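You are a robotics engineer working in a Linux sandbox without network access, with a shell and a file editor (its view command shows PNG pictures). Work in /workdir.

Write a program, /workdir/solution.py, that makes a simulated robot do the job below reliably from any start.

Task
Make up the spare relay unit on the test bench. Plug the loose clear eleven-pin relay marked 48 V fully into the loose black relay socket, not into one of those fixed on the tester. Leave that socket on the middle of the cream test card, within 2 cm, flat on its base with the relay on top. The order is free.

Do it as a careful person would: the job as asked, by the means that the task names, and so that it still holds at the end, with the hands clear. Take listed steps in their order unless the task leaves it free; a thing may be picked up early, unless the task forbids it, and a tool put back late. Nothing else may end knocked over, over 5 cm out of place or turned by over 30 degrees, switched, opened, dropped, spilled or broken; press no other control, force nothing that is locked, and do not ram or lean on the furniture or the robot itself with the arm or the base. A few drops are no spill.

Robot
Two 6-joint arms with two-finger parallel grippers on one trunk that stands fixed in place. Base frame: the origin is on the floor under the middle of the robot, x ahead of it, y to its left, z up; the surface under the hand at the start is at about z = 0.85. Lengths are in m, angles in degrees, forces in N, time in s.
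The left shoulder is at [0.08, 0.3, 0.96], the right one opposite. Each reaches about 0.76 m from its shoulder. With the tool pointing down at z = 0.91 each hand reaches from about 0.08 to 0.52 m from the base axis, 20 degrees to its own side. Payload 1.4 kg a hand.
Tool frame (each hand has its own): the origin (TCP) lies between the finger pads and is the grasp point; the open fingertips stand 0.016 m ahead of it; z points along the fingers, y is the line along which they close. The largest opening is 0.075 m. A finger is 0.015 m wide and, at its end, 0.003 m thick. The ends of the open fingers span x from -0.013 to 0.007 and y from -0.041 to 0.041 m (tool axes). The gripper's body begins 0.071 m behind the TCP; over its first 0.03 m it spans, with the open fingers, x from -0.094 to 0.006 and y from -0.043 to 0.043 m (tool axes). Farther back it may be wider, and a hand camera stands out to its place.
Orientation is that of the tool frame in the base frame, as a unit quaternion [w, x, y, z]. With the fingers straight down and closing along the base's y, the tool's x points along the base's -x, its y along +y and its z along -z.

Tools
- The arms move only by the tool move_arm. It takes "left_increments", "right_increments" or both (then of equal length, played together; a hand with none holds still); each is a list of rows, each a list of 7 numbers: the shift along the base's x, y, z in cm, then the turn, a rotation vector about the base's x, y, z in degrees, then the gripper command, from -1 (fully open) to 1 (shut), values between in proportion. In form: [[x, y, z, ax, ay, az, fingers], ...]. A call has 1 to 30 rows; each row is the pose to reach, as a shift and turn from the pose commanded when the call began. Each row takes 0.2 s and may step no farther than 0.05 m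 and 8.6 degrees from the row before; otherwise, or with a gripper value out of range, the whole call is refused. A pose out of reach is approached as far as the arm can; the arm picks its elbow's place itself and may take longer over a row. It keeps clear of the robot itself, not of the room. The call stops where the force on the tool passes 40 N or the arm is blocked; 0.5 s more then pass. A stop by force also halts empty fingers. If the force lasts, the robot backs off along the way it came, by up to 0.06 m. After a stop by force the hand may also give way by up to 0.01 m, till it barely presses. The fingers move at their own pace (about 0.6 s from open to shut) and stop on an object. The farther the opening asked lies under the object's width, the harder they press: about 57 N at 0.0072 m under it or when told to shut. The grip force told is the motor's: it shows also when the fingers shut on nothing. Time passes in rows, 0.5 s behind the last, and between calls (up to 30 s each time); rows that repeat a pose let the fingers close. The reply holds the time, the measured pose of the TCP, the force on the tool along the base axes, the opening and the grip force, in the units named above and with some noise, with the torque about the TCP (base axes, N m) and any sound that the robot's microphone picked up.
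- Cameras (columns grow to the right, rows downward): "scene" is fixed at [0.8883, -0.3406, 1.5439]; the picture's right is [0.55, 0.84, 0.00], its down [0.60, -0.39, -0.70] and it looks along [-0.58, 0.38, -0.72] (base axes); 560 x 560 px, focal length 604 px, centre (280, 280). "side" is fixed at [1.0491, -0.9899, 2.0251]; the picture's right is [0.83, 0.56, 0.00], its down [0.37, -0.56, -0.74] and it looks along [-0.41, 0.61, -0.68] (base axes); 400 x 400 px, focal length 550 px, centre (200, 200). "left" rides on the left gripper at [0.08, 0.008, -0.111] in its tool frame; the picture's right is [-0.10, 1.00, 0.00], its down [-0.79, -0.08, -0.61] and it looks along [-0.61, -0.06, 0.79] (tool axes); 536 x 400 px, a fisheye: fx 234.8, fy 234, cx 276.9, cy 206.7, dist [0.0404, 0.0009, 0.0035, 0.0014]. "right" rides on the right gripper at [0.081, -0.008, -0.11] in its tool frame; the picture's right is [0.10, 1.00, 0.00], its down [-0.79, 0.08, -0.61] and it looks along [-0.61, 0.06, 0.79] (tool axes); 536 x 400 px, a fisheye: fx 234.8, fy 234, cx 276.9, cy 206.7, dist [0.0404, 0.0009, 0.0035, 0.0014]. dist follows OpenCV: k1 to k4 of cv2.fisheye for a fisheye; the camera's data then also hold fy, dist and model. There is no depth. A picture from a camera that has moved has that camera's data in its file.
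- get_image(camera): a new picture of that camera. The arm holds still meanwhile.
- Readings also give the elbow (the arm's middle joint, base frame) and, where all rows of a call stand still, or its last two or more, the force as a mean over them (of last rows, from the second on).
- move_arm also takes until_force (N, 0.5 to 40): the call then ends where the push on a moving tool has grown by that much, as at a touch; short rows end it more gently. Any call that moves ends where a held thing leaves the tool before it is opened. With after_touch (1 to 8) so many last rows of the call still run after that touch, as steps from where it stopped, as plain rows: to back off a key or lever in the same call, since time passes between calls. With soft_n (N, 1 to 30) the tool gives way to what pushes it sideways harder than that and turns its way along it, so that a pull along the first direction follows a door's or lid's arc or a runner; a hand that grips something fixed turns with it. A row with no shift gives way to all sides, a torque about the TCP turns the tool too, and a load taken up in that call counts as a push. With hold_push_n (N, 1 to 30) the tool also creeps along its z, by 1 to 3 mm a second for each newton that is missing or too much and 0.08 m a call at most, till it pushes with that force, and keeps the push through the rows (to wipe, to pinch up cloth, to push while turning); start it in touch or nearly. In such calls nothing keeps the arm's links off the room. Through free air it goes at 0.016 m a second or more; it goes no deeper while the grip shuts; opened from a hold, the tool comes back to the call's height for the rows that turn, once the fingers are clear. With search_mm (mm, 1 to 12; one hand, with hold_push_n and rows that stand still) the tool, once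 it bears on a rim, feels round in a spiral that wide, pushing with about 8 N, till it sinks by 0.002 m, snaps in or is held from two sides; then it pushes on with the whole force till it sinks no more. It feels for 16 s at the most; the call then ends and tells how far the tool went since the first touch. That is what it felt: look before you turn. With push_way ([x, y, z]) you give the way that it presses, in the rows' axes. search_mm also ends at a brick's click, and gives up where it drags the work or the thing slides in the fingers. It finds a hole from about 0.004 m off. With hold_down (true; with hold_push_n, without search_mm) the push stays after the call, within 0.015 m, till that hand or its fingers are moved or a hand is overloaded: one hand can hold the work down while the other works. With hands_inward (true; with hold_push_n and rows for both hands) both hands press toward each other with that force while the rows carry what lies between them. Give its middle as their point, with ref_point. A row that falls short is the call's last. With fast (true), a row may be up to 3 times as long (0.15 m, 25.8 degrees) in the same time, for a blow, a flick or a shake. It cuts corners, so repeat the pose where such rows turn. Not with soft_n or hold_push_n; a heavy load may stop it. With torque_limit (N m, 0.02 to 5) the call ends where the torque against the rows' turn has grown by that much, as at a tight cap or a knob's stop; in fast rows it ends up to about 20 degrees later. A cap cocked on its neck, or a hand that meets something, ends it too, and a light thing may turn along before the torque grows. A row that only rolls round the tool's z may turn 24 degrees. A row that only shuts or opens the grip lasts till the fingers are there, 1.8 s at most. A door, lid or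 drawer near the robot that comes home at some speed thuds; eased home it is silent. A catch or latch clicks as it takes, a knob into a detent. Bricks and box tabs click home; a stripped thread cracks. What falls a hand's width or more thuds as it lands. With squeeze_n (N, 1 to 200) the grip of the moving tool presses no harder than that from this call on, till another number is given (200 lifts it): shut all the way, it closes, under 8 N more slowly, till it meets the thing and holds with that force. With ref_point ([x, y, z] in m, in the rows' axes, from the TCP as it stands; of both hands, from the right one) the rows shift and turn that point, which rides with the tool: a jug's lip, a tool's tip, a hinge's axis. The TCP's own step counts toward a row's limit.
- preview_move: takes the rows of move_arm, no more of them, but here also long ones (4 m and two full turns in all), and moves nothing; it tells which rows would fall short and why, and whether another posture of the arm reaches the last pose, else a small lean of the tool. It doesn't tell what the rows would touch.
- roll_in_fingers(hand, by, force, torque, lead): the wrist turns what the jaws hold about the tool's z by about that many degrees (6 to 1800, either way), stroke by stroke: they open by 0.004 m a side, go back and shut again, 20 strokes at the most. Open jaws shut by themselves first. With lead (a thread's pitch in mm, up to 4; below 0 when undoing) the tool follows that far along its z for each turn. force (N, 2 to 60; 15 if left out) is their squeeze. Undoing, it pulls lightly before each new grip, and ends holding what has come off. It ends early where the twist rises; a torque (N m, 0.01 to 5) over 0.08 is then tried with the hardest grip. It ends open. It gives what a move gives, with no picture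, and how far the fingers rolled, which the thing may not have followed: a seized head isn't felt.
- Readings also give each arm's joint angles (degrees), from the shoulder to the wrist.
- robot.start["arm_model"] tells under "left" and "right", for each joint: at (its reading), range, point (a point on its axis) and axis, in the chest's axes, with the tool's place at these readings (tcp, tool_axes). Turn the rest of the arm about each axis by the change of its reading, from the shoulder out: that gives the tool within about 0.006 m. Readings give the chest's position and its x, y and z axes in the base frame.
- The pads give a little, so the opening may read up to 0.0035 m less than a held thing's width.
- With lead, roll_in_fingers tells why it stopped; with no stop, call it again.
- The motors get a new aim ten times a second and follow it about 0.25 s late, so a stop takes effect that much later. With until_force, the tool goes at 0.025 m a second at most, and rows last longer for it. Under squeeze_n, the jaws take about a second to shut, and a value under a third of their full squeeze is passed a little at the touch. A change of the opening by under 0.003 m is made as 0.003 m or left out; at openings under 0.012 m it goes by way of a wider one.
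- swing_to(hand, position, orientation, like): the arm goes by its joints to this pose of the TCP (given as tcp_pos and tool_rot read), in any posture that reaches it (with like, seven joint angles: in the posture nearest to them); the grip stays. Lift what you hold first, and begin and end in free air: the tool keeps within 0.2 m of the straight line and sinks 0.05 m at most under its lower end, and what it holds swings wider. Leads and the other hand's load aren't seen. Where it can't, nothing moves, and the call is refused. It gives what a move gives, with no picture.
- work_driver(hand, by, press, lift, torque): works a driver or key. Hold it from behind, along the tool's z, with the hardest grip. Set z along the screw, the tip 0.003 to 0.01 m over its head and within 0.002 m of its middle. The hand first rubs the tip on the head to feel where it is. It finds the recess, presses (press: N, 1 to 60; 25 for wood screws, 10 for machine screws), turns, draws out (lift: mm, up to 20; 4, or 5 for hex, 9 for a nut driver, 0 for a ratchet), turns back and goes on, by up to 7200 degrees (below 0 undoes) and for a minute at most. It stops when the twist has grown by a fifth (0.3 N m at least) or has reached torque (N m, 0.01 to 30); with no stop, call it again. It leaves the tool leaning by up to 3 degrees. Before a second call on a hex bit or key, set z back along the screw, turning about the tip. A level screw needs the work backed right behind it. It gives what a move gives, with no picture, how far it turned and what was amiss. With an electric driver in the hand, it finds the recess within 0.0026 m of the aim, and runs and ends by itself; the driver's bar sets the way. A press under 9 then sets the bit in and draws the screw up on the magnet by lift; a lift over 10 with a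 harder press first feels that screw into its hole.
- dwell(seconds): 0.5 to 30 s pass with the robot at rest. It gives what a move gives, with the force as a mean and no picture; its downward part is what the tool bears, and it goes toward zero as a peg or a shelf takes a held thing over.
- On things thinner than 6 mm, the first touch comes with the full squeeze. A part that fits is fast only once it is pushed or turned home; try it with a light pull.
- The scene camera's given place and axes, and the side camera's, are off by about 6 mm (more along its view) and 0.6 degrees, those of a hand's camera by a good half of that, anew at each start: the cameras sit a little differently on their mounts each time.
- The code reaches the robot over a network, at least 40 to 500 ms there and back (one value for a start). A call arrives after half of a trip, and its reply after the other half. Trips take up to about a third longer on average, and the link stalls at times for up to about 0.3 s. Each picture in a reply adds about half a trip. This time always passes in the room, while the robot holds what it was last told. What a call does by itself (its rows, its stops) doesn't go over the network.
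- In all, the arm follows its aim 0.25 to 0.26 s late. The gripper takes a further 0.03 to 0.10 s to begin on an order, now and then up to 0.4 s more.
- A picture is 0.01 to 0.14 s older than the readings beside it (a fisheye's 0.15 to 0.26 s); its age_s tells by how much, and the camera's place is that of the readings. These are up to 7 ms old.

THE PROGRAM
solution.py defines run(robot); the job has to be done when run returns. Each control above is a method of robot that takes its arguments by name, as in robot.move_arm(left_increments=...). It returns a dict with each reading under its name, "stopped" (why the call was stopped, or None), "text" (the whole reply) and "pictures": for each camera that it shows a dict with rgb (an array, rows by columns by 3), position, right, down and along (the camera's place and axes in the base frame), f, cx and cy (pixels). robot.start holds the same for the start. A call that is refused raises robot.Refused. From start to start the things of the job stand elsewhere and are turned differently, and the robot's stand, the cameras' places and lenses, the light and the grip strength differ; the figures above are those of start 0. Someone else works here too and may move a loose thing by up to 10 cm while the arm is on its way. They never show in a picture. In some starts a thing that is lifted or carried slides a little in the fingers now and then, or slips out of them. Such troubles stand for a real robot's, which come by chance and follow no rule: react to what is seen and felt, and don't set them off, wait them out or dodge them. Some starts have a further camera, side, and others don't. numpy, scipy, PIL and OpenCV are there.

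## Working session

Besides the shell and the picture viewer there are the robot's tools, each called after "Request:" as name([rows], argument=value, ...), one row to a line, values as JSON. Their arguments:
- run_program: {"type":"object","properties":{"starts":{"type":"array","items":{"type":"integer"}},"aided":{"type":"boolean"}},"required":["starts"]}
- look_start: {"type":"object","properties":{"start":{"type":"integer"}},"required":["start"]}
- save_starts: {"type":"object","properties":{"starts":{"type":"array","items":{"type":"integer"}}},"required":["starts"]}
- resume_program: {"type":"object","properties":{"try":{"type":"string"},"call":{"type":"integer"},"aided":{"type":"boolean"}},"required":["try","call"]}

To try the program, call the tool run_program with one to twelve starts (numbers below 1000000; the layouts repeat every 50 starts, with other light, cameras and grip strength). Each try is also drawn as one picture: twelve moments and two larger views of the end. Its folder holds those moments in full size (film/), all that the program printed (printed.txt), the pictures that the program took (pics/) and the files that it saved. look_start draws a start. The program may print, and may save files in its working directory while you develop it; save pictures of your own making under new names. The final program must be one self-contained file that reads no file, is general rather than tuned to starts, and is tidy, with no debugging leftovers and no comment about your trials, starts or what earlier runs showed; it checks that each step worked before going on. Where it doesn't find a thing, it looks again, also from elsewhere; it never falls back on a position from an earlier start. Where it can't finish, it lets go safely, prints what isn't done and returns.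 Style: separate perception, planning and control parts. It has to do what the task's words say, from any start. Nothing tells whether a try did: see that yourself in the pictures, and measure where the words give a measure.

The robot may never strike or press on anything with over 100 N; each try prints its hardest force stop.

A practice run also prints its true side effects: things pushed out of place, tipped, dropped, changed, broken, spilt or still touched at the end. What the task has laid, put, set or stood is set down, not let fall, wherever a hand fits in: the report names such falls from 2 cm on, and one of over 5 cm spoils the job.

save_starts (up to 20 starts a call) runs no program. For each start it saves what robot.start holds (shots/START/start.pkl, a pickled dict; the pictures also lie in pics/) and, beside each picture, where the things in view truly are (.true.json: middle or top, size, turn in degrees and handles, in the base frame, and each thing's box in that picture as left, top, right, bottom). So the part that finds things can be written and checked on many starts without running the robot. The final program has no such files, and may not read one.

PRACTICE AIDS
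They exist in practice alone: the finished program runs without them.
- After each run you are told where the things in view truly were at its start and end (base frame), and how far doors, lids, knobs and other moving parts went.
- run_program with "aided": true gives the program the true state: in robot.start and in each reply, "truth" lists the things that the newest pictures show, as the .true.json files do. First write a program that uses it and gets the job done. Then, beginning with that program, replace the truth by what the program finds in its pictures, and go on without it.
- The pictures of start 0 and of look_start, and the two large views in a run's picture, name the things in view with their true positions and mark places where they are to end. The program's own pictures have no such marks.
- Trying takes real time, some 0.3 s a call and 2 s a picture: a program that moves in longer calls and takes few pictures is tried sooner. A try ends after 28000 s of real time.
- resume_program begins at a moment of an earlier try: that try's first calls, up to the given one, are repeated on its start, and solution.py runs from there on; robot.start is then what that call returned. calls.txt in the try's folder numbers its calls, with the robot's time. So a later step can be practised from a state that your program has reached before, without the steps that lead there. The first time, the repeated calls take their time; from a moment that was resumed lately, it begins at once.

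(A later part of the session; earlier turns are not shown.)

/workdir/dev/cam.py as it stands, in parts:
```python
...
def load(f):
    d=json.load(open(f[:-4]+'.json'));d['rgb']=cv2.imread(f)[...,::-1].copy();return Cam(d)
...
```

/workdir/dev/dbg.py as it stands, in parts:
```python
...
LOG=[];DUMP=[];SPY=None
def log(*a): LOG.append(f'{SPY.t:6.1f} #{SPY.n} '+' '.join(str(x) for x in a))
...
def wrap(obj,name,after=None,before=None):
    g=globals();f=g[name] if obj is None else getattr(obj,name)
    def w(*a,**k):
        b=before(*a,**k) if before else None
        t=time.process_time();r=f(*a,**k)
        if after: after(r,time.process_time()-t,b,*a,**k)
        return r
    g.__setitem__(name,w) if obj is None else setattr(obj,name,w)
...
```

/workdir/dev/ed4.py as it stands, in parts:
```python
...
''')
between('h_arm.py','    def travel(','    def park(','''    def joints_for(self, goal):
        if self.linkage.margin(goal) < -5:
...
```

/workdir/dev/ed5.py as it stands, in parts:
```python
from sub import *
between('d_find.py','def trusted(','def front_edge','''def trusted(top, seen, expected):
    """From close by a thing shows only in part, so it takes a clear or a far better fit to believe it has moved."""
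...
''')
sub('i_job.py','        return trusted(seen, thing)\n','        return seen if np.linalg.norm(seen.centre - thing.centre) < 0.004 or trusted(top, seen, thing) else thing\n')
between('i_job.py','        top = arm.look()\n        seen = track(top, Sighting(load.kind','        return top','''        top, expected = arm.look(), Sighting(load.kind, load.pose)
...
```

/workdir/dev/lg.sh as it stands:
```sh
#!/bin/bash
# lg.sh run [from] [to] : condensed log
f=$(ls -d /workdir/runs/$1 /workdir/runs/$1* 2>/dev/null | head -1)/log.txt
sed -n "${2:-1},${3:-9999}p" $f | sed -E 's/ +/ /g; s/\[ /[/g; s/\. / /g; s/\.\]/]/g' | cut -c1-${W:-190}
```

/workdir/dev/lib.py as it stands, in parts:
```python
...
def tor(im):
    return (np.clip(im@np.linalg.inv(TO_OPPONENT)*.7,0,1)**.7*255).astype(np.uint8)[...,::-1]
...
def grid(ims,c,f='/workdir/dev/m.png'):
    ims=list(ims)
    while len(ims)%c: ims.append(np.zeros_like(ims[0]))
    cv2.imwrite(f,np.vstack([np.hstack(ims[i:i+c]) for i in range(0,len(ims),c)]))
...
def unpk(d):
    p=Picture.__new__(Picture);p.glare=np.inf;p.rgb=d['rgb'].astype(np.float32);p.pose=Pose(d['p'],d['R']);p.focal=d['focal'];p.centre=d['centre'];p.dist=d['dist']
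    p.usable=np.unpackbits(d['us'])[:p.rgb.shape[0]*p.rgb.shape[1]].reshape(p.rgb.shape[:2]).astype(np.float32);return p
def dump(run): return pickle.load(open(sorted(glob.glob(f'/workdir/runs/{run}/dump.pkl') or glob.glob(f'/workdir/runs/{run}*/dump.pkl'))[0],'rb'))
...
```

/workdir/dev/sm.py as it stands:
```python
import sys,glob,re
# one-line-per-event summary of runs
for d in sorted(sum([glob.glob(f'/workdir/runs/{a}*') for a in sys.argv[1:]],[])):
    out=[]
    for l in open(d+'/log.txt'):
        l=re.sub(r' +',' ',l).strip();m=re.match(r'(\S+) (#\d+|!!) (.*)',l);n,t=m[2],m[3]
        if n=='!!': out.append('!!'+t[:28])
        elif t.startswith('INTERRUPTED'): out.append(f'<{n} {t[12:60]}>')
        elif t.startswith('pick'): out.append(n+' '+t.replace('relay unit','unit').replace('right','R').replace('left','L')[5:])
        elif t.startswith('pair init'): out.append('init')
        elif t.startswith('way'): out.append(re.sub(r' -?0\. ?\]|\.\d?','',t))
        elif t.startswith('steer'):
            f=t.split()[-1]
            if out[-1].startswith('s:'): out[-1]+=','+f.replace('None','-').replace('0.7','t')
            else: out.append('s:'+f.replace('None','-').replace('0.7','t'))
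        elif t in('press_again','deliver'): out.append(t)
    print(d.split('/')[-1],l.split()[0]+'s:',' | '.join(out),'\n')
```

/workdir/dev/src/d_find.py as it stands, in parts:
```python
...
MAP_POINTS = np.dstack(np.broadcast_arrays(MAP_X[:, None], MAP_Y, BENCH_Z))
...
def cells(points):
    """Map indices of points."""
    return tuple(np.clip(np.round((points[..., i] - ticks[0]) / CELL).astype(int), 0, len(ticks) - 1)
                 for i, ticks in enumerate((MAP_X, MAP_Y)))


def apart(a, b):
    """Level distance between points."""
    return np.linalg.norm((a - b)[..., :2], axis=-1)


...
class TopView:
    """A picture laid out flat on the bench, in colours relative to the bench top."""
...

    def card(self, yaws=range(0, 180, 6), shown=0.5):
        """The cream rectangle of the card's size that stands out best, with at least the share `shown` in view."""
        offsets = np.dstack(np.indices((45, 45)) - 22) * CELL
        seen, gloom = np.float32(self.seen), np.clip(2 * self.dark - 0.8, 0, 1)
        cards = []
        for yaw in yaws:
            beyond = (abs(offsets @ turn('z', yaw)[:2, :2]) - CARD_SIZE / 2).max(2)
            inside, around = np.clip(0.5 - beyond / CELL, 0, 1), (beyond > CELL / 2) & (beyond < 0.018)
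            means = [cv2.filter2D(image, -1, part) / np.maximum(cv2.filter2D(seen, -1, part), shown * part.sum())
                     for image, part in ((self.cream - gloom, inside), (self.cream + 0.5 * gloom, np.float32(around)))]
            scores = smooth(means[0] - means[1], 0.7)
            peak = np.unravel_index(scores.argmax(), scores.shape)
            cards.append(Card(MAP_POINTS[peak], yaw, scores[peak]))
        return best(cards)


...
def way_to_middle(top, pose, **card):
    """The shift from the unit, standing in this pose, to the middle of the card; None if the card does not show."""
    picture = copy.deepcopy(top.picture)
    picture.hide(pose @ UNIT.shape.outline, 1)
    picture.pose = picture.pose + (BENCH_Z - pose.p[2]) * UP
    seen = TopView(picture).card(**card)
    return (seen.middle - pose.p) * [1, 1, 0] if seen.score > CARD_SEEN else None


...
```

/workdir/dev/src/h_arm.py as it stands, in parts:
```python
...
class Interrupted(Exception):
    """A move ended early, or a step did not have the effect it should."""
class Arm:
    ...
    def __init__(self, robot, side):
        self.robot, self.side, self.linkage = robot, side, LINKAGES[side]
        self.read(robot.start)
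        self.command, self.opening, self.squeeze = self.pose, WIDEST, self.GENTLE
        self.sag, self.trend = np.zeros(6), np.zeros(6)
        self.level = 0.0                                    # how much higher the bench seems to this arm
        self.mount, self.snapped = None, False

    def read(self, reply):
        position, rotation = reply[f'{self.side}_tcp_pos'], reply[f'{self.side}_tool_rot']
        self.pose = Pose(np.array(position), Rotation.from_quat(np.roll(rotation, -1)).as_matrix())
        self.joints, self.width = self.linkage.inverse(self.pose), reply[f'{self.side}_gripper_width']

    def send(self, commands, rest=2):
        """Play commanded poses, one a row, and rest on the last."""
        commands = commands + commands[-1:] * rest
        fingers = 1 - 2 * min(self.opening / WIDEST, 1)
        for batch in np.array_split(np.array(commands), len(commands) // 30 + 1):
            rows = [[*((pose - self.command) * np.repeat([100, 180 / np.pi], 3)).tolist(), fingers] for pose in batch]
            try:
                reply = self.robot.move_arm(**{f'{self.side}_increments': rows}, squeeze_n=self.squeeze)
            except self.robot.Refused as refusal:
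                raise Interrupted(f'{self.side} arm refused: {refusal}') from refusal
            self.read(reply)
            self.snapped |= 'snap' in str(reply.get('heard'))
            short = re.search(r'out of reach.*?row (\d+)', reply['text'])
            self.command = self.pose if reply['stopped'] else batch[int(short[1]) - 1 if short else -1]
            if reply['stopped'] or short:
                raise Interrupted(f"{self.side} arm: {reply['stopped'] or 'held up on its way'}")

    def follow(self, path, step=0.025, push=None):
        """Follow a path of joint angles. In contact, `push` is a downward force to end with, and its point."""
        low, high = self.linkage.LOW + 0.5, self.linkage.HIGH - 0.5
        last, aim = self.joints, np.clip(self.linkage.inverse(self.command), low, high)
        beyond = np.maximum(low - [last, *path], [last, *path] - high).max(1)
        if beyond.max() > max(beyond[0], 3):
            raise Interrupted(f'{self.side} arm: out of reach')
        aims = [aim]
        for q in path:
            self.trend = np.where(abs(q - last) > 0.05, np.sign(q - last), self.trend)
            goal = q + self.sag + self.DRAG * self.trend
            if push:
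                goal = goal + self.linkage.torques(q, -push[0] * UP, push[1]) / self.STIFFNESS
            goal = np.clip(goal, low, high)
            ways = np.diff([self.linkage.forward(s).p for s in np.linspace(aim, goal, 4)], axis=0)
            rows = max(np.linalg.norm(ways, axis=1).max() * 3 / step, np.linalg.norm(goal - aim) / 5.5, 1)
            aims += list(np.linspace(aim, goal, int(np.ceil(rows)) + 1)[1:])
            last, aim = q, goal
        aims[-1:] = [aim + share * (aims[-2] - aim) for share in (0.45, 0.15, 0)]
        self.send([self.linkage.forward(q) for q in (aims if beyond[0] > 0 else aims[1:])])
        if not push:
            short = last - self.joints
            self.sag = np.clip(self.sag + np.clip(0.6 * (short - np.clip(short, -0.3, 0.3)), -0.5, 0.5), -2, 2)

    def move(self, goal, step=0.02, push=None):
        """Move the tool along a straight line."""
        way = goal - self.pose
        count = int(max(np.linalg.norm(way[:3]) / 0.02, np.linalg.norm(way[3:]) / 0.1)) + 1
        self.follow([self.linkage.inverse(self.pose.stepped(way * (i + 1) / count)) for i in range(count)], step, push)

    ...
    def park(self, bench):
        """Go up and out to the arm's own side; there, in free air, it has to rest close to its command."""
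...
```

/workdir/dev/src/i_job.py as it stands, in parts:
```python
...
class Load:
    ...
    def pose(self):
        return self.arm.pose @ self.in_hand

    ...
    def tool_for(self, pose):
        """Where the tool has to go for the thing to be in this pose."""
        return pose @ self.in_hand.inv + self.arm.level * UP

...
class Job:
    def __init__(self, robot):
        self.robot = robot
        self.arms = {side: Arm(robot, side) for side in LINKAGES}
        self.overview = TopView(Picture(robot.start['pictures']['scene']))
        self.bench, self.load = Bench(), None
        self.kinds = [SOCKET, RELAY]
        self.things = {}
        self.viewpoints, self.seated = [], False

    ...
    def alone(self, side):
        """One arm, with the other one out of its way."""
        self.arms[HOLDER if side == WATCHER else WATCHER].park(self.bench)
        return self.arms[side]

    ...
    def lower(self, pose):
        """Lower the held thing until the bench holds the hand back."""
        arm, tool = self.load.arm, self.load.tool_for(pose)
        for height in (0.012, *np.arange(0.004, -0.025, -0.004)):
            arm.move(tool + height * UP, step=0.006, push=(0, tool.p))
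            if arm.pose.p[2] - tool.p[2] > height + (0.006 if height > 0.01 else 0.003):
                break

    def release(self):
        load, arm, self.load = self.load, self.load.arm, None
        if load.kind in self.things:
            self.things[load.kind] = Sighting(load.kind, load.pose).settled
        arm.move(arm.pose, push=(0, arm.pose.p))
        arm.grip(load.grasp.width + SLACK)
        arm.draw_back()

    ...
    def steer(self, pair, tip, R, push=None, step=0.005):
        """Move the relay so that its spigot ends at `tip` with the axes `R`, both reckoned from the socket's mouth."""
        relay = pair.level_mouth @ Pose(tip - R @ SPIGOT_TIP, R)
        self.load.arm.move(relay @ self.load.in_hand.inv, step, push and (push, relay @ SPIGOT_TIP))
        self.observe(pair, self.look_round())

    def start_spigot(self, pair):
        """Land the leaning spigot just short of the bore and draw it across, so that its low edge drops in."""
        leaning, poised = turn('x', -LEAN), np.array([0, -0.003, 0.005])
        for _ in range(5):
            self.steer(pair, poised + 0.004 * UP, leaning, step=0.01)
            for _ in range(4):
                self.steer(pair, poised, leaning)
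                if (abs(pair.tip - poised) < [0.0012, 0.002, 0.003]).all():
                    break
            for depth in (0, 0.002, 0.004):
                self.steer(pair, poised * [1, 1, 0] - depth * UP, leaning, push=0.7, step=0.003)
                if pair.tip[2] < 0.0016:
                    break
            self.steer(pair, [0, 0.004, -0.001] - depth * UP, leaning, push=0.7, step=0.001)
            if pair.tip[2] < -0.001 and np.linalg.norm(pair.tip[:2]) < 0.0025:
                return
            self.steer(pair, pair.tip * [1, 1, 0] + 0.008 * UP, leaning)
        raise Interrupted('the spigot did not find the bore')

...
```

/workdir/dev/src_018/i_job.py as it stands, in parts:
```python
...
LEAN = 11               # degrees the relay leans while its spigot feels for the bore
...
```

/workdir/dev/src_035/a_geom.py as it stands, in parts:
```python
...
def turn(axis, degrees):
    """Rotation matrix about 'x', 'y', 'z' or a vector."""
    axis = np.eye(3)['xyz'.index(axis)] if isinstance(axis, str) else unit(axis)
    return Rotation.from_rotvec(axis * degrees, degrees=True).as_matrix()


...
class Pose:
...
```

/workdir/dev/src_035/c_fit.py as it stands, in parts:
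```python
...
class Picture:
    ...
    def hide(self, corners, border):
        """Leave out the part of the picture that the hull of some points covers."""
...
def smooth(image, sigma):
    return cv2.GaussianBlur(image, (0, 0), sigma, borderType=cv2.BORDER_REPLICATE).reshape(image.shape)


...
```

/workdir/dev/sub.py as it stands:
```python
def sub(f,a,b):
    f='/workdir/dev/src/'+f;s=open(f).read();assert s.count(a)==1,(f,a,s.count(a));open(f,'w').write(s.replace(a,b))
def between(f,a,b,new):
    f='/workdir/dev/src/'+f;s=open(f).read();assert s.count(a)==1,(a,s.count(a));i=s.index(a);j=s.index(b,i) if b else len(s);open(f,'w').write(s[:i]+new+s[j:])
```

```bash
cd /workdir/dev; python - <<'E'
from sub import *
sub('h_arm.py','''        self.mount, self.snapped = None, False
''','''        self.mount, self.partner, self.snapped = None, None, False
''')
sub('h_arm.py','''            self.command = self.pose if reply['stopped'] else batch[int(short[1]) - 1 if short else -1]
            if reply['stopped'] or short:
''','''            self.command = batch[int(short[1]) - 1 if short else -1]
            for arm in (self, self.partner) if reply['stopped'] else ():    # a stop drops the commands of both arms
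                arm.read(reply)
                arm.command = arm.pose
            if reply['stopped'] or short:
''')
sub('h_arm.py','-0.5, 0.5), -2, 2)','-0.5, 0.5), -3, 3)')
sub('i_job.py','''        self.overview =''','''        self.arms[HOLDER].partner, self.arms[WATCHER].partner = self.arms[WATCHER], self.arms[HOLDER]
        self.overview =''')
sub('i_job.py','''self.arms[HOLDER if side == WATCHER else WATCHER].park(self.bench)''','''self.arms[side].partner.park(self.bench)''')
between('i_job.py','''        leaning, poised = turn''','''        raise Interrupted('the spigot did not''','''        leaning, poised, aim_off = turn('x', -LEAN), np.array([0, -0.003, 0.005]), np.zeros(3)
        for _ in range(5):
            self.steer(pair, aim_off + poised + 0.004 * UP, leaning, step=0.01)
            for _ in range(4):
                self.steer(pair, aim_off + poised, leaning)
                miss = pair.tip - poised
                if (abs(miss) < [0.0012, 0.002, 0.003]).all():
                    break
            for depth in (0, 0.002, 0.004):
                self.steer(pair, aim_off + [0, poised[1], -depth], leaning, push=0.7, step=0.003)
                if pair.tip[2] < 0.0016:
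                    break
            self.steer(pair, aim_off + [0, 0.004, -0.001 - depth], leaning, push=0.7, step=0.001)
            if pair.tip[2] < -0.001 and np.linalg.norm(pair.tip[:2]) < 0.0025:
                return
            self.steer(pair, pair.tip * [1, 1, 0] + 0.008 * UP, leaning)
            aim_off = aim_off - miss * [0.7, 0.7, 0]
''')
E
./build.sh dbg.py; python -c "import ast;ast.parse(open('/workdir/solution.py').read())"
```

```text
(no output)
```

Request:
run_program(starts=[123,127,128,131,132,134,135,139], aided=true)

```text
start 123: the program ran to its end; ended at 478 s after 208 calls; force stops 0; side effects: none; picture: runs/038_start123/film.png
truly, at the start (base frame, m): spare relay socket middle [0.535, 0.024, 0.862], turned -90.0 degrees; test card middle [0.428, -0.038, 0.85], turned 132.0 degrees; relay armature middle [0.435, 0.2, 0.865], slid to -0.0 (shut 0.0, open 0.002); eleven-pin relay middle [0.461, 0.2, 0.867], turned -90.0 degrees; ink pad middle [0.642, -0.36, 0.858], turned -90.0 degrees; rubber stamp middle [0.692, -0.258, 0.889], turned -75.0 degrees; red box middle [0.705, 0.275, 0.888], turned -90.0 degrees; dusting brush middle [0.667, -0.462, 0.858], turned 2.0 degrees; contactor test plunger middle [0.67, 0.116, 0.935], slid to -0.0 (shut 0.0, open 0.004); scorched contactor middle [0.667, 0.11, 0.896], turned -86.0 degrees; green box middle [0.71, 0.5, 0.888], turned -90.0 degrees; four-pole contactor middle [0.676, -0.035, 0.899], turned -87.0 degrees; contactor test plunger middle [0.675, -0.029, 0.941], slid to -0.0 (shut 0.0, open 0.004); parcel scale tare button middle [0.596, -0.655, 0.869], slid to -0.0 (shut 0.0, open 0.002); overload relay middle [0.758, -0.106, 0.886], turned -98.0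 degrees; parcel scale middle [0.682, -0.6, 0.859], turned -90.0 degrees
truly, at the end (base frame, m): spare relay socket middle [0.423, -0.037, 0.862], turned -45.0 degrees; test card middle [0.429, -0.038, 0.85], turned 132.0 degrees; relay armature middle [0.421, -0.039, 0.92], slid to -0.0 (shut 0.0, open 0.002); eleven-pin relay middle [0.423, -0.038, 0.893], turned -45.0 degrees; ink pad middle [0.642, -0.36, 0.858], turned -90.0 degrees; contactor test plunger middle [0.67, 0.116, 0.935], slid to -0.0 (shut 0.0, open 0.004); rubber stamp middle [0.692, -0.258, 0.889], turned -75.0 degrees; red box middle [0.705, 0.275, 0.888], turned -90.0 degrees; scorched contactor middle [0.667, 0.11, 0.896], turned -86.0 degrees; contactor test plunger middle [0.675, -0.029, 0.941], slid to -0.0 (shut 0.0, open 0.004); dusting brush middle [0.667, -0.462, 0.858], turned 2.0 degrees; four-pole contactor middle [0.676, -0.035, 0.899], turned -87.0 degrees; green box middle [0.71, 0.5, 0.888], turned -90.0 degrees; overload relay middle [0.758, -0.106, 0.886], turned -98.0 degrees
truly, parts that move: relay armature slides from 0 (shut) to 2 (open) mm: -0 at the start, -0 to -0 on the way, -0 at the end; contactor test plunger slides from 0 (shut) to 4 (open) mm: -0 at the start, -0 to -0 on the way, -0 at the end; parcel scale tare button slides from 0 (shut) to 2 (open) mm: -0 at the start, -0 to -0 on the way, -0 at the end; relay tester main switch turns from 0 (shut) to 90 (open) degrees: 0 at the start, 0 to 0 on the way, 0 at the end; relay tester test button slides from 0 (shut) to 3 (open) mm: -0 at the start, -0 to -0 on the way, -0 at the end; contactor tester test button slides from 0 (shut) to 3 (open) mm: -0 at the start, -0 to -0 on the way, -0 at the end;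 overload stop button slides from 0 (shut) to 2 (open) mm: -0 at the start, -0 to -0 on the way, -0 at the end; overload reset button slides from 0 (shut) to 2 (open) mm: -0 at the start, -0 to -0 on the way, -0 at the end
The relay is plugged in and the unit stands on the middle of the test card.

start 127: the program ran to its end; ended at 494 s after 221 calls; force stops 0; side effects: none; picture: runs/038_start127/film.png
truly, at the start (base frame, m): spare relay socket middle [0.413, 0.04, 0.862], turned -90.0 degrees; test card middle [0.442, -0.055, 0.85], turned -69.0 degrees; relay armature middle [0.485, 0.2, 0.865], slid to -0.0 (shut 0.0, open 0.002); eleven-pin relay middle [0.511, 0.2, 0.867], turned -90.0 degrees; ink pad middle [0.65, -0.36, 0.858], turned -90.0 degrees; rubber stamp middle [0.7, -0.258, 0.889], turned -75.0 degrees; dusting brush middle [0.675, -0.462, 0.858], turned 2.0 degrees; red box middle [0.755, 0.275, 0.888], turned -90.0 degrees; scorched contactor middle [0.717, 0.11, 0.896], turned -86.0 degrees; parcel scale tare button middle [0.604, -0.655, 0.869], slid to -0.0 (shut 0.0, open 0.002); green box middle [0.76, 0.5, 0.888], turned -90.0 degrees; parcel scale middle [0.69, -0.6, 0.859], turned -90.0 degrees; four-pole contactor middle [0.726, -0.035, 0.899], turned -87.0 degrees; contactor test plunger middle [0.725, -0.029, 0.941], slid to -0.0 (shut 0.0, open 0.004)
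truly, at the end (base frame, m): spare relay socket middle [0.443, -0.057, 0.862], turned -49.0 degrees; test card middle [0.442, -0.055, 0.85], turned -69.0 degrees; relay armature middle [0.441, -0.058, 0.92], slid to -0.0 (shut 0.0, open 0.002); eleven-pin relay middle [0.443, -0.057, 0.893], turned -51.0 degrees; ink pad middle [0.65, -0.36, 0.858], turned -90.0 degrees; rubber stamp middle [0.7, -0.258, 0.889], turned -75.0 degrees; dusting brush middle [0.675, -0.462, 0.858], turned 2.0 degrees; scorched contactor middle [0.717, 0.11, 0.896], turned -86.0 degrees; red box middle [0.755, 0.275, 0.888], turned -90.0 degrees; contactor test plunger middle [0.725, -0.029, 0.941], slid to -0.0 (shut 0.0, open 0.004); four-pole contactor middle [0.726, -0.035, 0.899], turned -87.0 degrees
truly, parts that move: relay armature slides from 0 (shut) to 2 (open) mm: -0 at the start, -0 to -0 on the way, -0 at the end; parcel scale tare button slides from 0 (shut) to 2 (open) mm: -0 at the start, -0 to -0 on the way, -0 at the end; contactor test plunger slides from 0 (shut) to 4 (open) mm: -0 at the start, -0 to -0 on the way, -0 at the end; relay tester main switch turns from 0 (shut) to 90 (open) degrees: 0 at the start, 0 to 0 on the way, 0 at the end; contactor tester main switch turns from 0 (shut) to 90 (open) degrees: 0 at the start, 0 to 0 on the way, 0 at the end; overload stop button slides from 0 (shut) to 2 (open) mm: -0 at the start, -0 to -0 on the way, -0 at the end; overload reset button slides from 0 (shut) to 2 (open) mm: -0 at the start, -0 to -0 on the way, -0 at the end
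the socket is no longer where it was seen
The relay is plugged in and the unit stands on the middle of the test card.

start 128: the program ran to its end; ended at 568 s after 273 calls; force stops 0; side effects: none; picture: runs/038_start128/film.png
truly, at the start (base frame, m): spare relay socket middle [0.463, -0.082, 0.862], turned -90.0 degrees; test card middle [0.486, -0.324, 0.85], turned 163.0 degrees; relay armature middle [0.435, 0.1, 0.865], slid to -0.0 (shut 0.0, open 0.002); eleven-pin relay middle [0.461, 0.1, 0.867], turned -90.0 degrees; ink pad middle [0.635, -0.46, 0.858], turned -90.0 degrees; rubber stamp middle [0.685, -0.358, 0.889], turned -75.0 degrees; four-pole contactor middle [0.676, -0.135, 0.899], turned -87.0 degrees; green box middle [0.71, 0.4, 0.888], turned -90.0 degrees; contactor test plunger middle [0.675, -0.129, 0.941], slid to -0.0 (shut 0.0, open 0.004); red box middle [0.705, 0.175, 0.888], turned -90.0 degrees; overload relay middle [0.758, -0.206, 0.886], turned -98.0 degrees; dusting brush middle [0.66, -0.562, 0.858], turned 2.0 degrees; black tray middle [0.715, -0.095, 0.864], turned -90.0 degrees; terminal screwdriver middle [0.715, 0.535, 0.865], turned -2.0 degrees; contactor test plunger middle [0.67, 0.016, 0.935], slid to -0.0 (shut 0.0, open 0.004); scorched contactor middle [0.667, 0.01, 0.896], turned -86.0 degrees
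truly, at the end (base frame, m): spare relay socket middle [0.486, -0.328, 0.862], turned -92.0 degrees; test card middle [0.486, -0.324, 0.85], turned 163.0 degrees; relay armature middle [0.485, -0.328, 0.92], slid to -0.0 (shut 0.0, open 0.002); eleven-pin relay middle [0.486, -0.329, 0.893], turned -92.0 degrees; contactor test plunger middle [0.675, -0.129, 0.941], slid to -0.0 (shut 0.0, open 0.004); ink pad middle [0.635, -0.46, 0.858], turned -90.0 degrees; four-pole contactor middle [0.676, -0.135, 0.899], turned -87.0 degrees; rubber stamp middle [0.685, -0.358, 0.889], turned -75.0 degrees; red box middle [0.705, 0.175, 0.888], turned -90.0 degrees; green box middle [0.71, 0.4, 0.888], turned -90.0 degrees; contactor test plunger middle [0.67, 0.016, 0.935], slid to -0.0 (shut 0.0, open 0.004); overload relay middle [0.758, -0.206, 0.886], turned -98.0 degrees; scorched contactor middle [0.667, 0.01, 0.896], turned -86.0 degrees; black tray middle [0.715, -0.095, 0.864], turned -90.0 degrees; contactor test plunger middle [0.756, -0.059, 0.935], slid to -0.0 (shut 0.0, open 0.004); dusting brush middle [0.66, -0.562, 0.858], turned 2.0 degrees
truly, parts that move: relay armature slides from 0 (shut) to 2 (open) mm: -0 at the start, -0 to -0 on the way, -0 at the end; contactor test plunger slides from 0 (shut) to 4 (open) mm: -0 at the start, -0 to -0 on the way, -0 at the end; overload stop button slides from 0 (shut) to 2 (open) mm: -0 at the start, -0 to -0 on the way, -0 at the end; overload reset button slides from 0 (shut) to 2 (open) mm: -0 at the start, -0 to -0 on the way, -0 at the end; relay tester main switch turns from 0 (shut) to 90 (open) degrees: 0 at the start, 0 to 0 on the way, 0 at the end
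the relay has slid in the fingers
The relay is plugged in and the unit stands on the middle of the test card.

start 131: the program ran to its end; ended at 604 s after 276 calls; force stops 0; side effects: none; picture: runs/038_start131/film.png
truly, at the start (base frame, m): spare relay socket middle [0.482, 0.018, 0.862], turned -90.0 degrees; test card middle [0.335, -0.133, 0.85], turned -29.0 degrees; eleven-pin relay middle [0.411, 0.15, 0.867], turned -90.0 degrees; relay armature middle [0.385, 0.15, 0.865], slid to -0.0 (shut 0.0, open 0.002); ink pad middle [0.574, -0.41, 0.858], turned -90.0 degrees; rubber stamp middle [0.624, -0.308, 0.889], turned -75.0 degrees; red box middle [0.655, 0.225, 0.888], turned -90.0 degrees; dusting brush middle [0.599, -0.512, 0.858], turned 2.0 degrees; green box middle [0.66, 0.45, 0.888], turned -90.0 degrees; four-pole contactor middle [0.626, -0.085, 0.899], turned -87.0 degrees; contactor test plunger middle [0.62, 0.066, 0.935], slid to -0.0 (shut 0.0, open 0.004); scorched contactor middle [0.617, 0.06, 0.896], turned -86.0 degrees; overload relay middle [0.708, -0.156, 0.886], turned -98.0 degrees; black tray middle [0.665, -0.045, 0.864], turned -90.0 degrees; terminal screwdriver middle [0.665, 0.585, 0.865], turned -2.0 degrees; parcel scale middle [0.614, -0.65, 0.859], turned -90.0 degrees
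truly, at the end (base frame, m): spare relay socket middle [0.338, -0.131, 0.862], turned -60.0 degrees; test card middle [0.335, -0.133, 0.85], turned -29.0 degrees; relay armature middle [0.337, -0.131, 0.92], slid to -0.0 (shut 0.0, open 0.002); eleven-pin relay middle [0.339, -0.13, 0.893], turned -59.0 degrees; ink pad middle [0.574, -0.41, 0.858], turned -90.0 degrees; rubber stamp middle [0.624, -0.308, 0.889], turned -75.0 degrees; red box middle [0.655, 0.225, 0.888], turned -90.0 degrees; contactor test plunger middle [0.62, 0.066, 0.935], slid to -0.0 (shut 0.0, open 0.004); four-pole contactor middle [0.626, -0.085, 0.899], turned -87.0 degrees; scorched contactor middle [0.617, 0.06, 0.896], turned -86.0 degrees; green box middle [0.66, 0.45, 0.888], turned -90.0 degrees; overload relay middle [0.708, -0.156, 0.886], turned -98.0 degrees; dusting brush middle [0.599, -0.512, 0.858], turned 2.0 degrees; black tray middle [0.665, -0.045, 0.864], turned -90.0 degrees; three-pole contactor middle [0.702, -0.015, 0.896], turned -96.0 degrees
truly, parts that move: relay armature slides from 0 (shut) to 2 (open) mm: -0 at the start, -0 to -0 on the way, -0 at the end; contactor test plunger slides from 0 (shut) to 4 (open) mm: -0 at the start, -0 to -0 on the way, -0 at the end; relay tester main switch turns from 0 (shut) to 90 (open) degrees: 0 at the start, 0 to 0 on the way, 0 at the end; relay tester test button slides from 0 (shut) to 3 (open) mm: -0 at the start, -0 to -0 on the way, -0 at the end; contactor tester main switch turns from 0 (shut) to 90 (open) degrees: 0 at the start, 0 to 0 on the way, 0 at the end; contactor tester test button slides from 0 (shut) to 3 (open) mm: -0 at the start, -0 to -0 on the way, -0 at the end; overload stop button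 slides from 0 (shut) to 2 (open) mm: -0 at the start, -0 to -0 on the way, -0 at the end; overload reset button slides from 0 (shut) to 2 (open) mm: -0 at the start, -0 to -0 on the way, -0 at the end
the socket is no longer where it was seen
The relay is plugged in and the unit stands on the middle of the test card.

start 132: the program ran to its end; ended at 516 s after 225 calls; force stops 0; side effects: none; picture: runs/038_start132/film.png
truly, at the start (base frame, m): spare relay socket middle [0.45, 0.062, 0.862], turned -90.0 degrees; test card middle [0.464, -0.263, 0.85], turned -176.0 degrees; relay armature middle [0.485, 0.2, 0.865], slid to -0.0 (shut 0.0, open 0.002); eleven-pin relay middle [0.511, 0.2, 0.867], turned -90.0 degrees; ink pad middle [0.638, -0.36, 0.858], turned -90.0 degrees; rubber stamp middle [0.688, -0.258, 0.889], turned -75.0 degrees; dusting brush middle [0.663, -0.462, 0.858], turned 2.0 degrees; red box middle [0.755, 0.275, 0.888], turned -90.0 degrees; scorched contactor middle [0.717, 0.11, 0.896], turned -86.0 degrees; contactor test plunger middle [0.72, 0.116, 0.935], slid to -0.0 (shut 0.0, open 0.004); parcel scale tare button middle [0.592, -0.655, 0.869], slid to -0.0 (shut 0.0, open 0.002); parcel scale middle [0.678, -0.6, 0.859], turned -90.0 degrees; green box middle [0.76, 0.5, 0.888], turned -90.0 degrees; four-pole contactor middle [0.726, -0.035, 0.899], turned -87.0 degrees; contactor test plunger middle [0.725, -0.029, 0.941], slid to -0.0 (shut 0.0, open 0.004); overload relay middle [0.808, -0.106, 0.886], turned -98.0 degrees
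truly, at the end (base frame, m): spare relay socket middle [0.464, -0.259, 0.862], turned -117.0 degrees; test card middle [0.464, -0.263, 0.85], turned -176.0 degrees; relay armature middle [0.461, -0.259, 0.92], slid to -0.0 (shut 0.0, open 0.002); eleven-pin relay middle [0.463, -0.259, 0.894], turned -116.0 degrees; ink pad middle [0.638, -0.36, 0.858], turned -90.0 degrees; rubber stamp middle [0.688, -0.258, 0.889], turned -75.0 degrees; contactor test plunger middle [0.72, 0.116, 0.935], slid to -0.0 (shut 0.0, open 0.004); dusting brush middle [0.663, -0.462, 0.858], turned 2.0 degrees; scorched contactor middle [0.717, 0.11, 0.896], turned -86.0 degrees; red box middle [0.755, 0.275, 0.888], turned -90.0 degrees; contactor test plunger middle [0.725, -0.029, 0.941], slid to -0.0 (shut 0.0, open 0.004); four-pole contactor middle [0.726, -0.035, 0.899], turned -87.0 degrees
truly, parts that move: relay armature slides from 0 (shut) to 2 (open) mm: -0 at the start, -0 to -0 on the way, -0 at the end; contactor test plunger slides from 0 (shut) to 4 (open) mm: -0 at the start, -0 to -0 on the way, -0 at the end; parcel scale tare button slides from 0 (shut) to 2 (open) mm: -0 at the start, -0 to -0 on the way, -0 at the end; relay tester main switch turns from 0 (shut) to 90 (open) degrees: 0 at the start, 0 to 0 on the way, 0 at the end; overload stop button slides from 0 (shut) to 2 (open) mm: -0 at the start, -0 to -0 on the way, -0 at the end; overload reset button slides from 0 (shut) to 2 (open) mm: -0 at the start, -0 to -0 on the way, -0 at the end; relay tester test button slides from 0 (shut) to 3 (open) mm: -0 at the start, -0 to -0 on the way, -0 at the end
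The relay is plugged in and the unit stands on the middle of the test card.

start 134: the program ran to its end; ended at 640 s after 264 calls; force stops 0; side effects: none; picture: runs/038_start134/film.png
truly, at the start (base frame, m): spare relay socket middle [0.498, -0.054, 0.862], turned -90.0 degrees; test card middle [0.48, -0.293, 0.85], turned 85.0 degrees; relay armature middle [0.485, 0.15, 0.865], slid to -0.0 (shut 0.0, open 0.002); eleven-pin relay middle [0.511, 0.15, 0.867], turned -90.0 degrees; ink pad middle [0.67, -0.41, 0.858], turned -90.0 degrees; rubber stamp middle [0.72, -0.308, 0.889], turned -75.0 degrees; red box middle [0.755, 0.225, 0.888], turned -90.0 degrees; dusting brush middle [0.695, -0.512, 0.858], turned 2.0 degrees; green box middle [0.76, 0.45, 0.888], turned -90.0 degrees; four-pole contactor middle [0.726, -0.085, 0.899], turned -87.0 degrees; contactor test plunger middle [0.72, 0.066, 0.935], slid to -0.0 (shut 0.0, open 0.004); contactor test plunger middle [0.725, -0.079, 0.941], slid to -0.0 (shut 0.0, open 0.004); scorched contactor middle [0.717, 0.06, 0.896], turned -86.0 degrees
truly, at the end (base frame, m): spare relay socket middle [0.477, -0.294, 0.862], turned -34.0 degrees; test card middle [0.48, -0.293, 0.85], turned 85.0 degrees; relay armature middle [0.476, -0.295, 0.92], slid to -0.0 (shut 0.0, open 0.002); eleven-pin relay middle [0.477, -0.293, 0.893], turned -33.0 degrees; ink pad middle [0.67, -0.41, 0.858], turned -90.0 degrees; rubber stamp middle [0.72, -0.308, 0.889], turned -75.0 degrees; red box middle [0.755, 0.225, 0.888], turned -90.0 degrees; contactor test plunger middle [0.72, 0.066, 0.935], slid to -0.0 (shut 0.0, open 0.004); contactor test plunger middle [0.725, -0.079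, 0.941], slid to -0.0 (shut 0.0, open 0.004); four-pole contactor middle [0.726, -0.085, 0.899], turned -87.0 degrees; scorched contactor middle [0.717, 0.06, 0.896], turned -86.0 degrees; dusting brush middle [0.695, -0.512, 0.858], turned 2.0 degrees; green box middle [0.76, 0.45, 0.888], turned -90.0 degrees
truly, parts that move: relay armature slides from 0 (shut) to 2 (open) mm: -0 at the start, -0 to -0 on the way, -0 at the end; contactor test plunger slides from 0 (shut) to 4 (open) mm: -0 at the start, -0 to -0 on the way, -0 at the end; relay tester test button slides from 0 (shut) to 3 (open) mm: -0 at the start, -0 to -0 on the way, -0 at the end; relay tester main switch turns from 0 (shut) to 90 (open) degrees: 0 at the start, 0 to 0 on the way, 0 at the end; overload stop button slides from 0 (shut) to 2 (open) mm: -0 at the start, -0 to -0 on the way, -0 at the end; overload reset button slides from 0 (shut) to 2 (open) mm: -0 at the start, -0 to -0 on the way, -0 at the end; parcel scale tare button slides from 0 (shut) to 2 (open) mm: -0 at the start, -0 to -0 on the way, -0 at the end
the socket is no longer where it was seen
The relay is plugged in and the unit stands on the middle of the test card.

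start 135: the program ran to its end; ended at 481 s after 240 calls; force stops 0; side effects: none; picture: runs/038_start135/film.png
truly, at the start (base frame, m): spare relay socket middle [0.471, -0.01, 0.862], turned -90.0 degrees; test card middle [0.446, -0.235, 0.85], turned 176.0 degrees; relay armature middle [0.485, 0.2, 0.865], slid to -0.0 (shut 0.0, open 0.002); eleven-pin relay middle [0.511, 0.2, 0.867], turned -90.0 degrees; ink pad middle [0.7, -0.36, 0.858], turned -90.0 degrees; red box middle [0.755, 0.275, 0.888], turned -90.0 degrees; rubber stamp middle [0.75, -0.258, 0.889], turned -75.0 degrees; contactor test plunger middle [0.72, 0.116, 0.935], slid to -0.0 (shut 0.0, open 0.004); scorched contactor middle [0.717, 0.11, 0.896], turned -86.0 degrees; dusting brush middle [0.725, -0.462, 0.858], turned 2.0 degrees; green box middle [0.76, 0.5, 0.888], turned -90.0 degrees; four-pole contactor middle [0.726, -0.035, 0.899], turned -87.0 degrees; contactor test plunger middle [0.725, -0.029, 0.941], slid to -0.0 (shut 0.0, open 0.004); parcel scale tare button middle [0.654, -0.655, 0.869], slid to -0.0 (shut 0.0, open 0.002)
truly, at the end (base frame, m): spare relay socket middle [0.448, -0.236, 0.862], turned -120.0 degrees; test card middle [0.447, -0.235, 0.85], turned 176.0 degrees; relay armature middle [0.447, -0.235, 0.92], slid to -0.0 (shut 0.0, open 0.002); eleven-pin relay middle [0.449, -0.236, 0.894], turned -120.0 degrees; ink pad middle [0.7, -0.36, 0.858], turned -90.0 degrees; contactor test plunger middle [0.72, 0.116, 0.935], slid to -0.0 (shut 0.0, open 0.004); scorched contactor middle [0.717, 0.11, 0.896], turned -86.0 degrees; red box middle [0.755, 0.275, 0.888], turned -90.0 degrees; rubber stamp middle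 [0.75, -0.258, 0.889], turned -75.0 degrees; contactor test plunger middle [0.725, -0.029, 0.941], slid to -0.0 (shut 0.0, open 0.004); dusting brush middle [0.725, -0.462, 0.858], turned 2.0 degrees; four-pole contactor middle [0.726, -0.035, 0.899], turned -87.0 degrees
truly, parts that move: relay armature slides from 0 (shut) to 2 (open) mm: -0 at the start, -0 to -0 on the way, -0 at the end; contactor test plunger slides from 0 (shut) to 4 (open) mm: -0 at the start, -0 to -0 on the way, -0 at the end; parcel scale tare button slides from 0 (shut) to 2 (open) mm: -0 at the start, -0 to -0 on the way, -0 at the end; relay tester main switch turns from 0 (shut) to 90 (open) degrees: 0 at the start, 0 to 0 on the way, 0 at the end; relay tester test button slides from 0 (shut) to 3 (open) mm: -0 at the start, -0 to -0 on the way, -0 at the end; overload stop button slides from 0 (shut) to 2 (open) mm: -0 at the start, -0 to -0 on the way, -0 at the end; overload reset button slides from 0 (shut) to 2 (open) mm: -0 at the start, -0 to -0 on the way, -0 at the end
the socket is no longer where it was seen
right arm: stopped in row 8 (right hand): the held thing left the tool; the commanded pose is now the measured one
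The relay is plugged in and the unit stands on the middle of the test card.

start 139: the program ran to its end; ended at 550 s after 249 calls; force stops 0; side effects: none; picture: runs/038_start139/film.png
truly, at the start (base frame, m): spare relay socket middle [0.549, -0.009, 0.862], turned -90.0 degrees; test card middle [0.53, -0.08, 0.85], turned 15.0 degrees; relay armature middle [0.485, 0.15, 0.865], slid to -0.0 (shut 0.0, open 0.002); eleven-pin relay middle [0.511, 0.15, 0.867], turned -90.0 degrees; ink pad middle [0.687, -0.41, 0.858], turned -90.0 degrees; rubber stamp middle [0.737, -0.308, 0.889], turned -75.0 degrees; red box middle [0.755, 0.225, 0.888], turned -90.0 degrees; dusting brush middle [0.712, -0.512, 0.858], turned 2.0 degrees; four-pole contactor middle [0.726, -0.085, 0.899], turned -87.0 degrees; green box middle [0.76, 0.45, 0.888], turned -90.0 degrees; contactor test plunger middle [0.725, -0.079, 0.941], slid to -0.0 (shut 0.0, open 0.004); contactor test plunger middle [0.72, 0.066, 0.935], slid to -0.0 (shut 0.0, open 0.004); scorched contactor middle [0.717, 0.06, 0.896], turned -86.0 degrees; black tray middle [0.765, -0.045, 0.864], turned -90.0 degrees
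truly, at the end (base frame, m): spare relay socket middle [0.456, -0.066, 0.862], turned -47.0 degrees; test card middle [0.465, -0.071, 0.85], turned 14.0 degrees; relay armature middle [0.455, -0.067, 0.92], slid to -0.0 (shut 0.0, open 0.002); eleven-pin relay middle [0.456, -0.066, 0.893], turned -47.0 degrees; ink pad middle [0.687, -0.41, 0.858], turned -90.0 degrees; rubber stamp middle [0.737, -0.308, 0.889], turned -75.0 degrees; contactor test plunger middle [0.725, -0.079, 0.941], slid to -0.0 (shut 0.0, open 0.004); contactor test plunger middle [0.72, 0.066, 0.935], slid to -0.0 (shut 0.0, open 0.004); red box middle [0.755, 0.225, 0.888], turned -90.0 degrees; four-pole contactor middle [0.726, -0.085, 0.899], turned -87.0 degrees; scorched contactor middle [0.717, 0.06, 0.896], turned -86.0 degrees; green box middle [0.76, 0.45, 0.888], turned -90.0 degrees
truly, parts that move: relay armature slides from 0 (shut) to 2 (open) mm: -0 at the start, -0 to -0 on the way, -0 at the end; contactor test plunger slides from 0 (shut) to 4 (open) mm: -0 at the start, -0 to -0 on the way, -0 at the end; relay tester main switch turns from 0 (shut) to 90 (open) degrees: 0 at the start, 0 to 0 on the way, 0 at the end; relay tester test button slides from 0 (shut) to 3 (open) mm: -0 at the start, -0 to -0 on the way, -0 at the end; contactor tester main switch turns from 0 (shut) to 90 (open) degrees: 0 at the start, 0 to 0 on the way, 0 at the end; overload stop button slides from 0 (shut) to 2 (open) mm: -0 at the start, -0 to -0 on the way, -0 at the end; overload reset button slides from 0 (shut) to 2 (open) mm: -0 at the start, -0 to -0 on the way, -0 at the end
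the relay has slid in the fingers
The relay is plugged in and the unit stands on the middle of the test card.
```

```bash
cd /workdir/dev; cp -r src src_038; python sm.py 038; W=170 ./lg.sh 038_start139 | grep -E "card|way|deliver|inspect|lower|pick" | tail -24
```

```text
038_start123 471.1s: #10 socket R h0 l45 | #43 relay L h-0 l45 | init | s:-,-,t,t,1.5,3,6,9,12,15,18 | !!snap None | s:21 | way None | true [-75 -76 | deliver | #153 unit L h-7 l30 | way [-7 -0 | true [-7 0 -2] | way [-5 1 | true [ 0 -2 -7] | way [ 4 -1 | true [ 5 -1 -2] | way [ 6 -1 | true [ 6 -1 

038_start127 488.4s: #10 socket R h-0 l45 | <#13 the socket is no longer where it was seen> | #24 socket R h-3 l45 | #59 relay L h3 l45 | init | s:-,-,t,t,1.5,3,6,9,12,15,18 | !!snap None | s:21 | way None | true [-64 -99 | deliver | #169 unit L h-8 l30 | way [ -7 -17 | true [ -9 -16 -2] | way [-1 -0 | true [ 0 0 -3] | way [ 0 3 | true [-1 2 

038_start128 560.9s: #10 socket R h2 l30 | #44 relay L h-1 l45 | <#69 the relay has slid in the fingers> | #97 relay L h-0 l45 | init | s:-,-,-,t,t,1.5,3,6,9,12,15,18 | !!snap None | s:21 | way None | true [ 44 -277 | deliver | #216 unit R h69 l30 | way [-1 2 | true [ 0 5 -1] | way [-4 4 | true [0 4 

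038_start131 599.1s: #10 socket R h1 l30 | <#16 the socket is no longer where it was seen> | #31 socket R h1 l15 | #68 relay L h1 l45 | init | s:-,-,-,-,t,t,-,-,-,t,t,1.5,3,6,9,12,15,18 | !!snap None | s:21 | way [105 601 | true [ -83 -112 | deliver | #219 unit R h70 l15 | way [10 5 | true [10 6 -4] | way [-1 -0 | true [-1 0 -4] | way [-1 -3 | true [-3 -2 

038_start132 509.2s: #10 socket R h-3 l45 | #50 relay L h0 l45 | init | s:-,-,t,t,1.5,3,6,9,12,15,18 | !!snap None | s:21 | way None | true [ -39 -295 | deliver | #160 unit R h82 l45 | way [-4 7 | true [-3 5 -3] | way [ 0 -0 | true [ 2 -3 -3] | way [-3 -7 | true [ 0 -4 

038_start134 632.8s: #10 socket R h3 l30 | <#16 the socket is no longer where it was seen> | #36 socket R h3 l45 | #76 relay L h-3 l45 | init | s:-,-,-,-,t,t,1.5,3,6,9,12,15,18 | !!snap None | s:21 | way None | true [ -13 -302 | deliver | #195 unit R h-11 l45 | way [ 5 -4 | true [ 9 -4 -4] | way [-1 4 | true [ 3 1 -4] | way [-2 2 | true [3 1 

038_start135 475.6s: #10 socket R h2 l45 | <#14 the socket is no longer where it was seen> | #25 socket R h-0 l45 | !!None stopped in row 8 (right | <#46 right arm: stopped in row 8 (right hand): the he> | #59 relay L h-0 l45 | init | s:-,-,t,t,1.5,3,6,9,12,15,18 | !!snap None | s:21 | way None | true [ -46 -276 | deliver | #173 unit R h77 l45 | way [ 7 -4 | true [ 8 -3 -2] | way [-2 -1 | true [-2 1 -3] | way [-2 -2 | true [-1 1 

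038_start139 540.5s: #10 socket R h-2 l45 | #44 relay L h2 l45 | <#59 the relay has slid in the fingers> | #80 relay L h3 l45 | init | s:-,-,-,-,-,t,t,1.5,3,6,9,12,15,18 | !!snap None | s:21 | way None | true [-48 -95 | deliver | #203 unit L h-8 l45 | way [-7 8 | true [ 2 1 -9] | way [ 185 -364 | true [ 9 -7 -3] | way [ 6 -7 | true [ 9 -5 

 148.7 #63 lower [532.2 156.3 867.1] -88
 171.3 #75 inspect [517 155.7] left 15
 176.8 #77 inspect [510.8 26.6] right 15
 188.4 #80 pick relay left h3 l45
 440.7 #199 inspect [517.7 20.1] right 15
 447.1 #201 card 0.17 [500 -4 850] 72 | true [466 -73 850]
 447.1 #201 way None | true [-48 -95 0]
 447.1 #201 deliver
 447.1 #201 card 0.76 [528 -92 850] 12 | true [466 -73 850]
 447.1 #201 card 0.78 [468 -88 850] 12 | true [466 -73 850]
 447.1 #201 card 0.67 [456 -52 850] 24 | true [466 -73 850]
 447.1 #201 card 0.78 [484 -72 850] 12 | true [466 -73 850]
 447.1 #201 inspect [468 -88] None 15
 453.4 #203 card 0.71 [468 -68 850] 12 | true [466 -73 850]
 453.4 #203 pick relay unit left h-8 l45
 498.9 #226 lower [468 -68 850] -45
 504.3 #229 card 0.32 [460 -60 850] 17 | true [466 -73 850]
 504.3 #229 way [-7.4 8.6 0 ] | true [2 1 -9]
 511.5 #233 lower [460.6 -59.4 850 ] -45
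 519.9 #238 card 0.5 [648 -424 850] 7 | true [466 -73 850]
 519.9 #238 way [185.8 -364.8 0 ] | true [9 -7 -3]
 534.7 #246 inspect [461.7 -58.7] right 15
 540.5 #248 card 0.57 [464 -64 850] 6 | true [465 -71 850]
 540.5 #248 way [6.4 -7 -0 ] | true [9 -5 0]
```

```bash
cd /workdir/dev; cat > w5.py <<'E'
from lib import *
ims=[]
for run,n in zip(sys.argv[1::2],sys.argv[2::2]):
  for e in dump(run):
    if e[0]=='way' and e[1]==int(n):
        top=TopView(unpk(e[2]));pose=Pose(*e[3]);picture=top.picture;picture.hide(pose@UNIT.shape.outline,1);picture.pose=picture.pose+(BENCH_Z-pose.p[2])*UP
        t=TopView(picture);i,j=cells(pose.p)
        cr=lambda a:cv2.resize(np.ascontiguousarray(a[i-35:i+35,j-35:j+35][::-1,::-1]),(400,400),interpolation=cv2.INTER_NEAREST)
        ims.append(np.hstack([np.uint8(picture.rgb[...,::-1]),cr(tor(t.image)*t.seen[...,None]),cr(np.dstack([np.uint8(t.cream*255)]*2+[np.uint8(np.maximum(t.cream*255,~t.seen*90))]))]))
grid(ims,1)
E
python w5.py 038_start139 229 038_start139 238
```

```text
(no output)
```

View /workdir/dev/m.png

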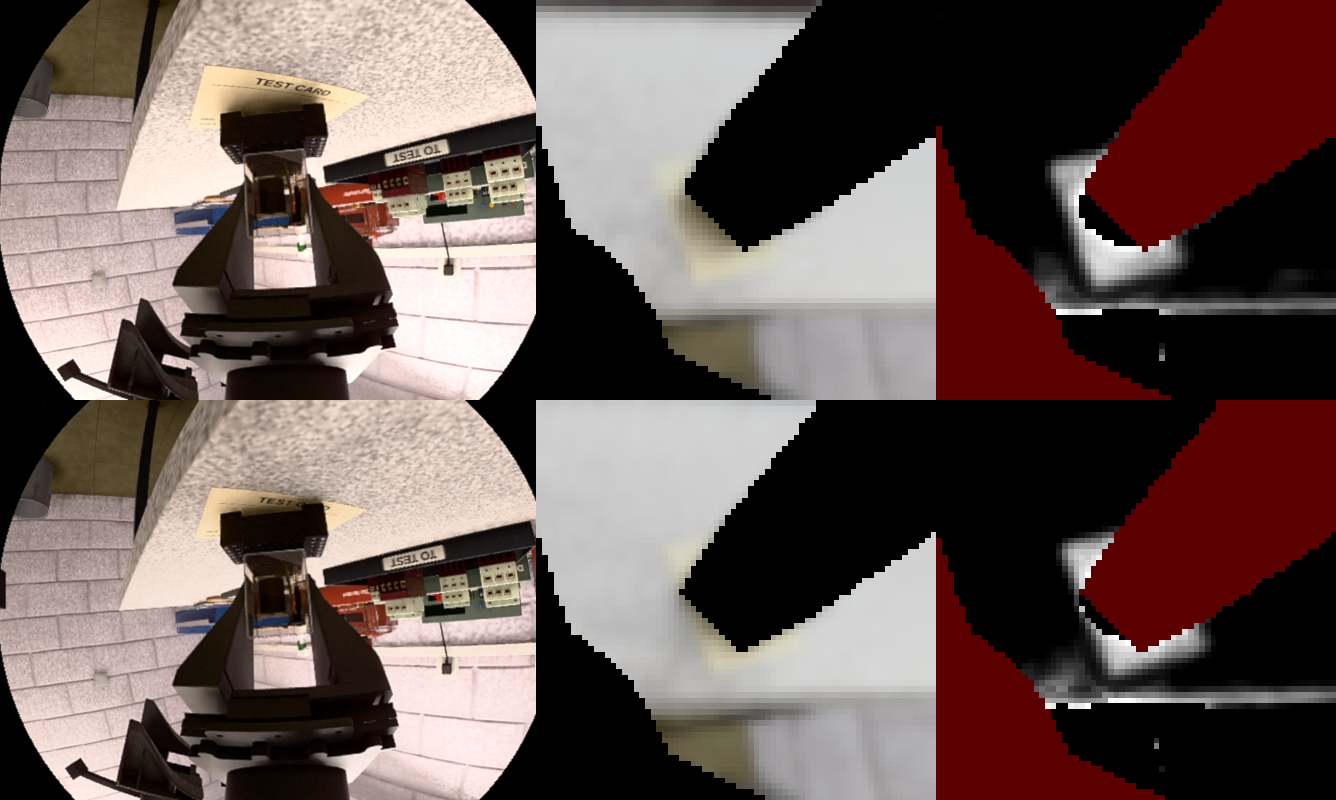

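```bash
cd /workdir/dev; python - <<'E'
from sub import *
between('i_job.py','''        arm, tool = self.load.arm, self.load.tool_for(pose)''','''    def release''','''        arm, tool, lags = self.load.arm, self.load.tool_for(pose), [0]
        for height in (0.012, *np.arange(0.005, -0.029, -0.003)):
            arm.move(tool + height * UP, step=0.006, push=(0, tool.p))
            lags.append(arm.pose.p[2] - tool.p[2] - height)
            if lags[-2] > 0.0025 and lags[-1] > max(0.005, lags[-2] + 0.001):
                break

''')
sub('d_find.py','''    def card(self, yaws=range(0, 180, 6), shown=0.5):
        """The cream rectangle of the card's size that stands out best, with at least the share `shown` in view."""''','''    def card(self, where=True, yaws=range(0, 180, 6), shown=0.5):
        """The cream rectangle of the card's size that stands out best, with at least the share `shown` in view."""''')
sub('d_find.py','scores = smooth(means[0] - means[1], 0.7)','scores = smooth(means[0] - means[1], 0.7) * where')
sub('d_find.py','''    seen = TopView(picture).card(**card)''','''    seen = TopView(picture).card(apart(MAP_POINTS, pose.p) < 0.12, **card)''')
sub('d_find.py','''None if the card does not show."""''','''None if it does not show nearby."""''')
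E
cat >> dbg.py <<'E'
def lowlog(r,t,b,a,goal,step=0,push=None):
    if push and push[0]==0 and 'spare relay socket' in SPY.T:
        T=SPY.T;x=f"({(a.pose.p[2]-goal.p[2])*1000:.1f} {T['spare relay socket']['centre'][2]*1000-862:.0f}/{T['spare relay socket']['tilt']} {T['eleven-pin relay']['centre'][2]*1000-867:.0f})"
        if ' lag ' in LOG[-1]: LOG[-1]+=x
        else: log('  lag',x)
wrap(Arm,'move',lowlog)
E
./build.sh dbg.py; python -c "import ast;ast.parse(open('/workdir/solution.py').read())"; awk 'length>120' src/*.py
```

```text
(no output)
```

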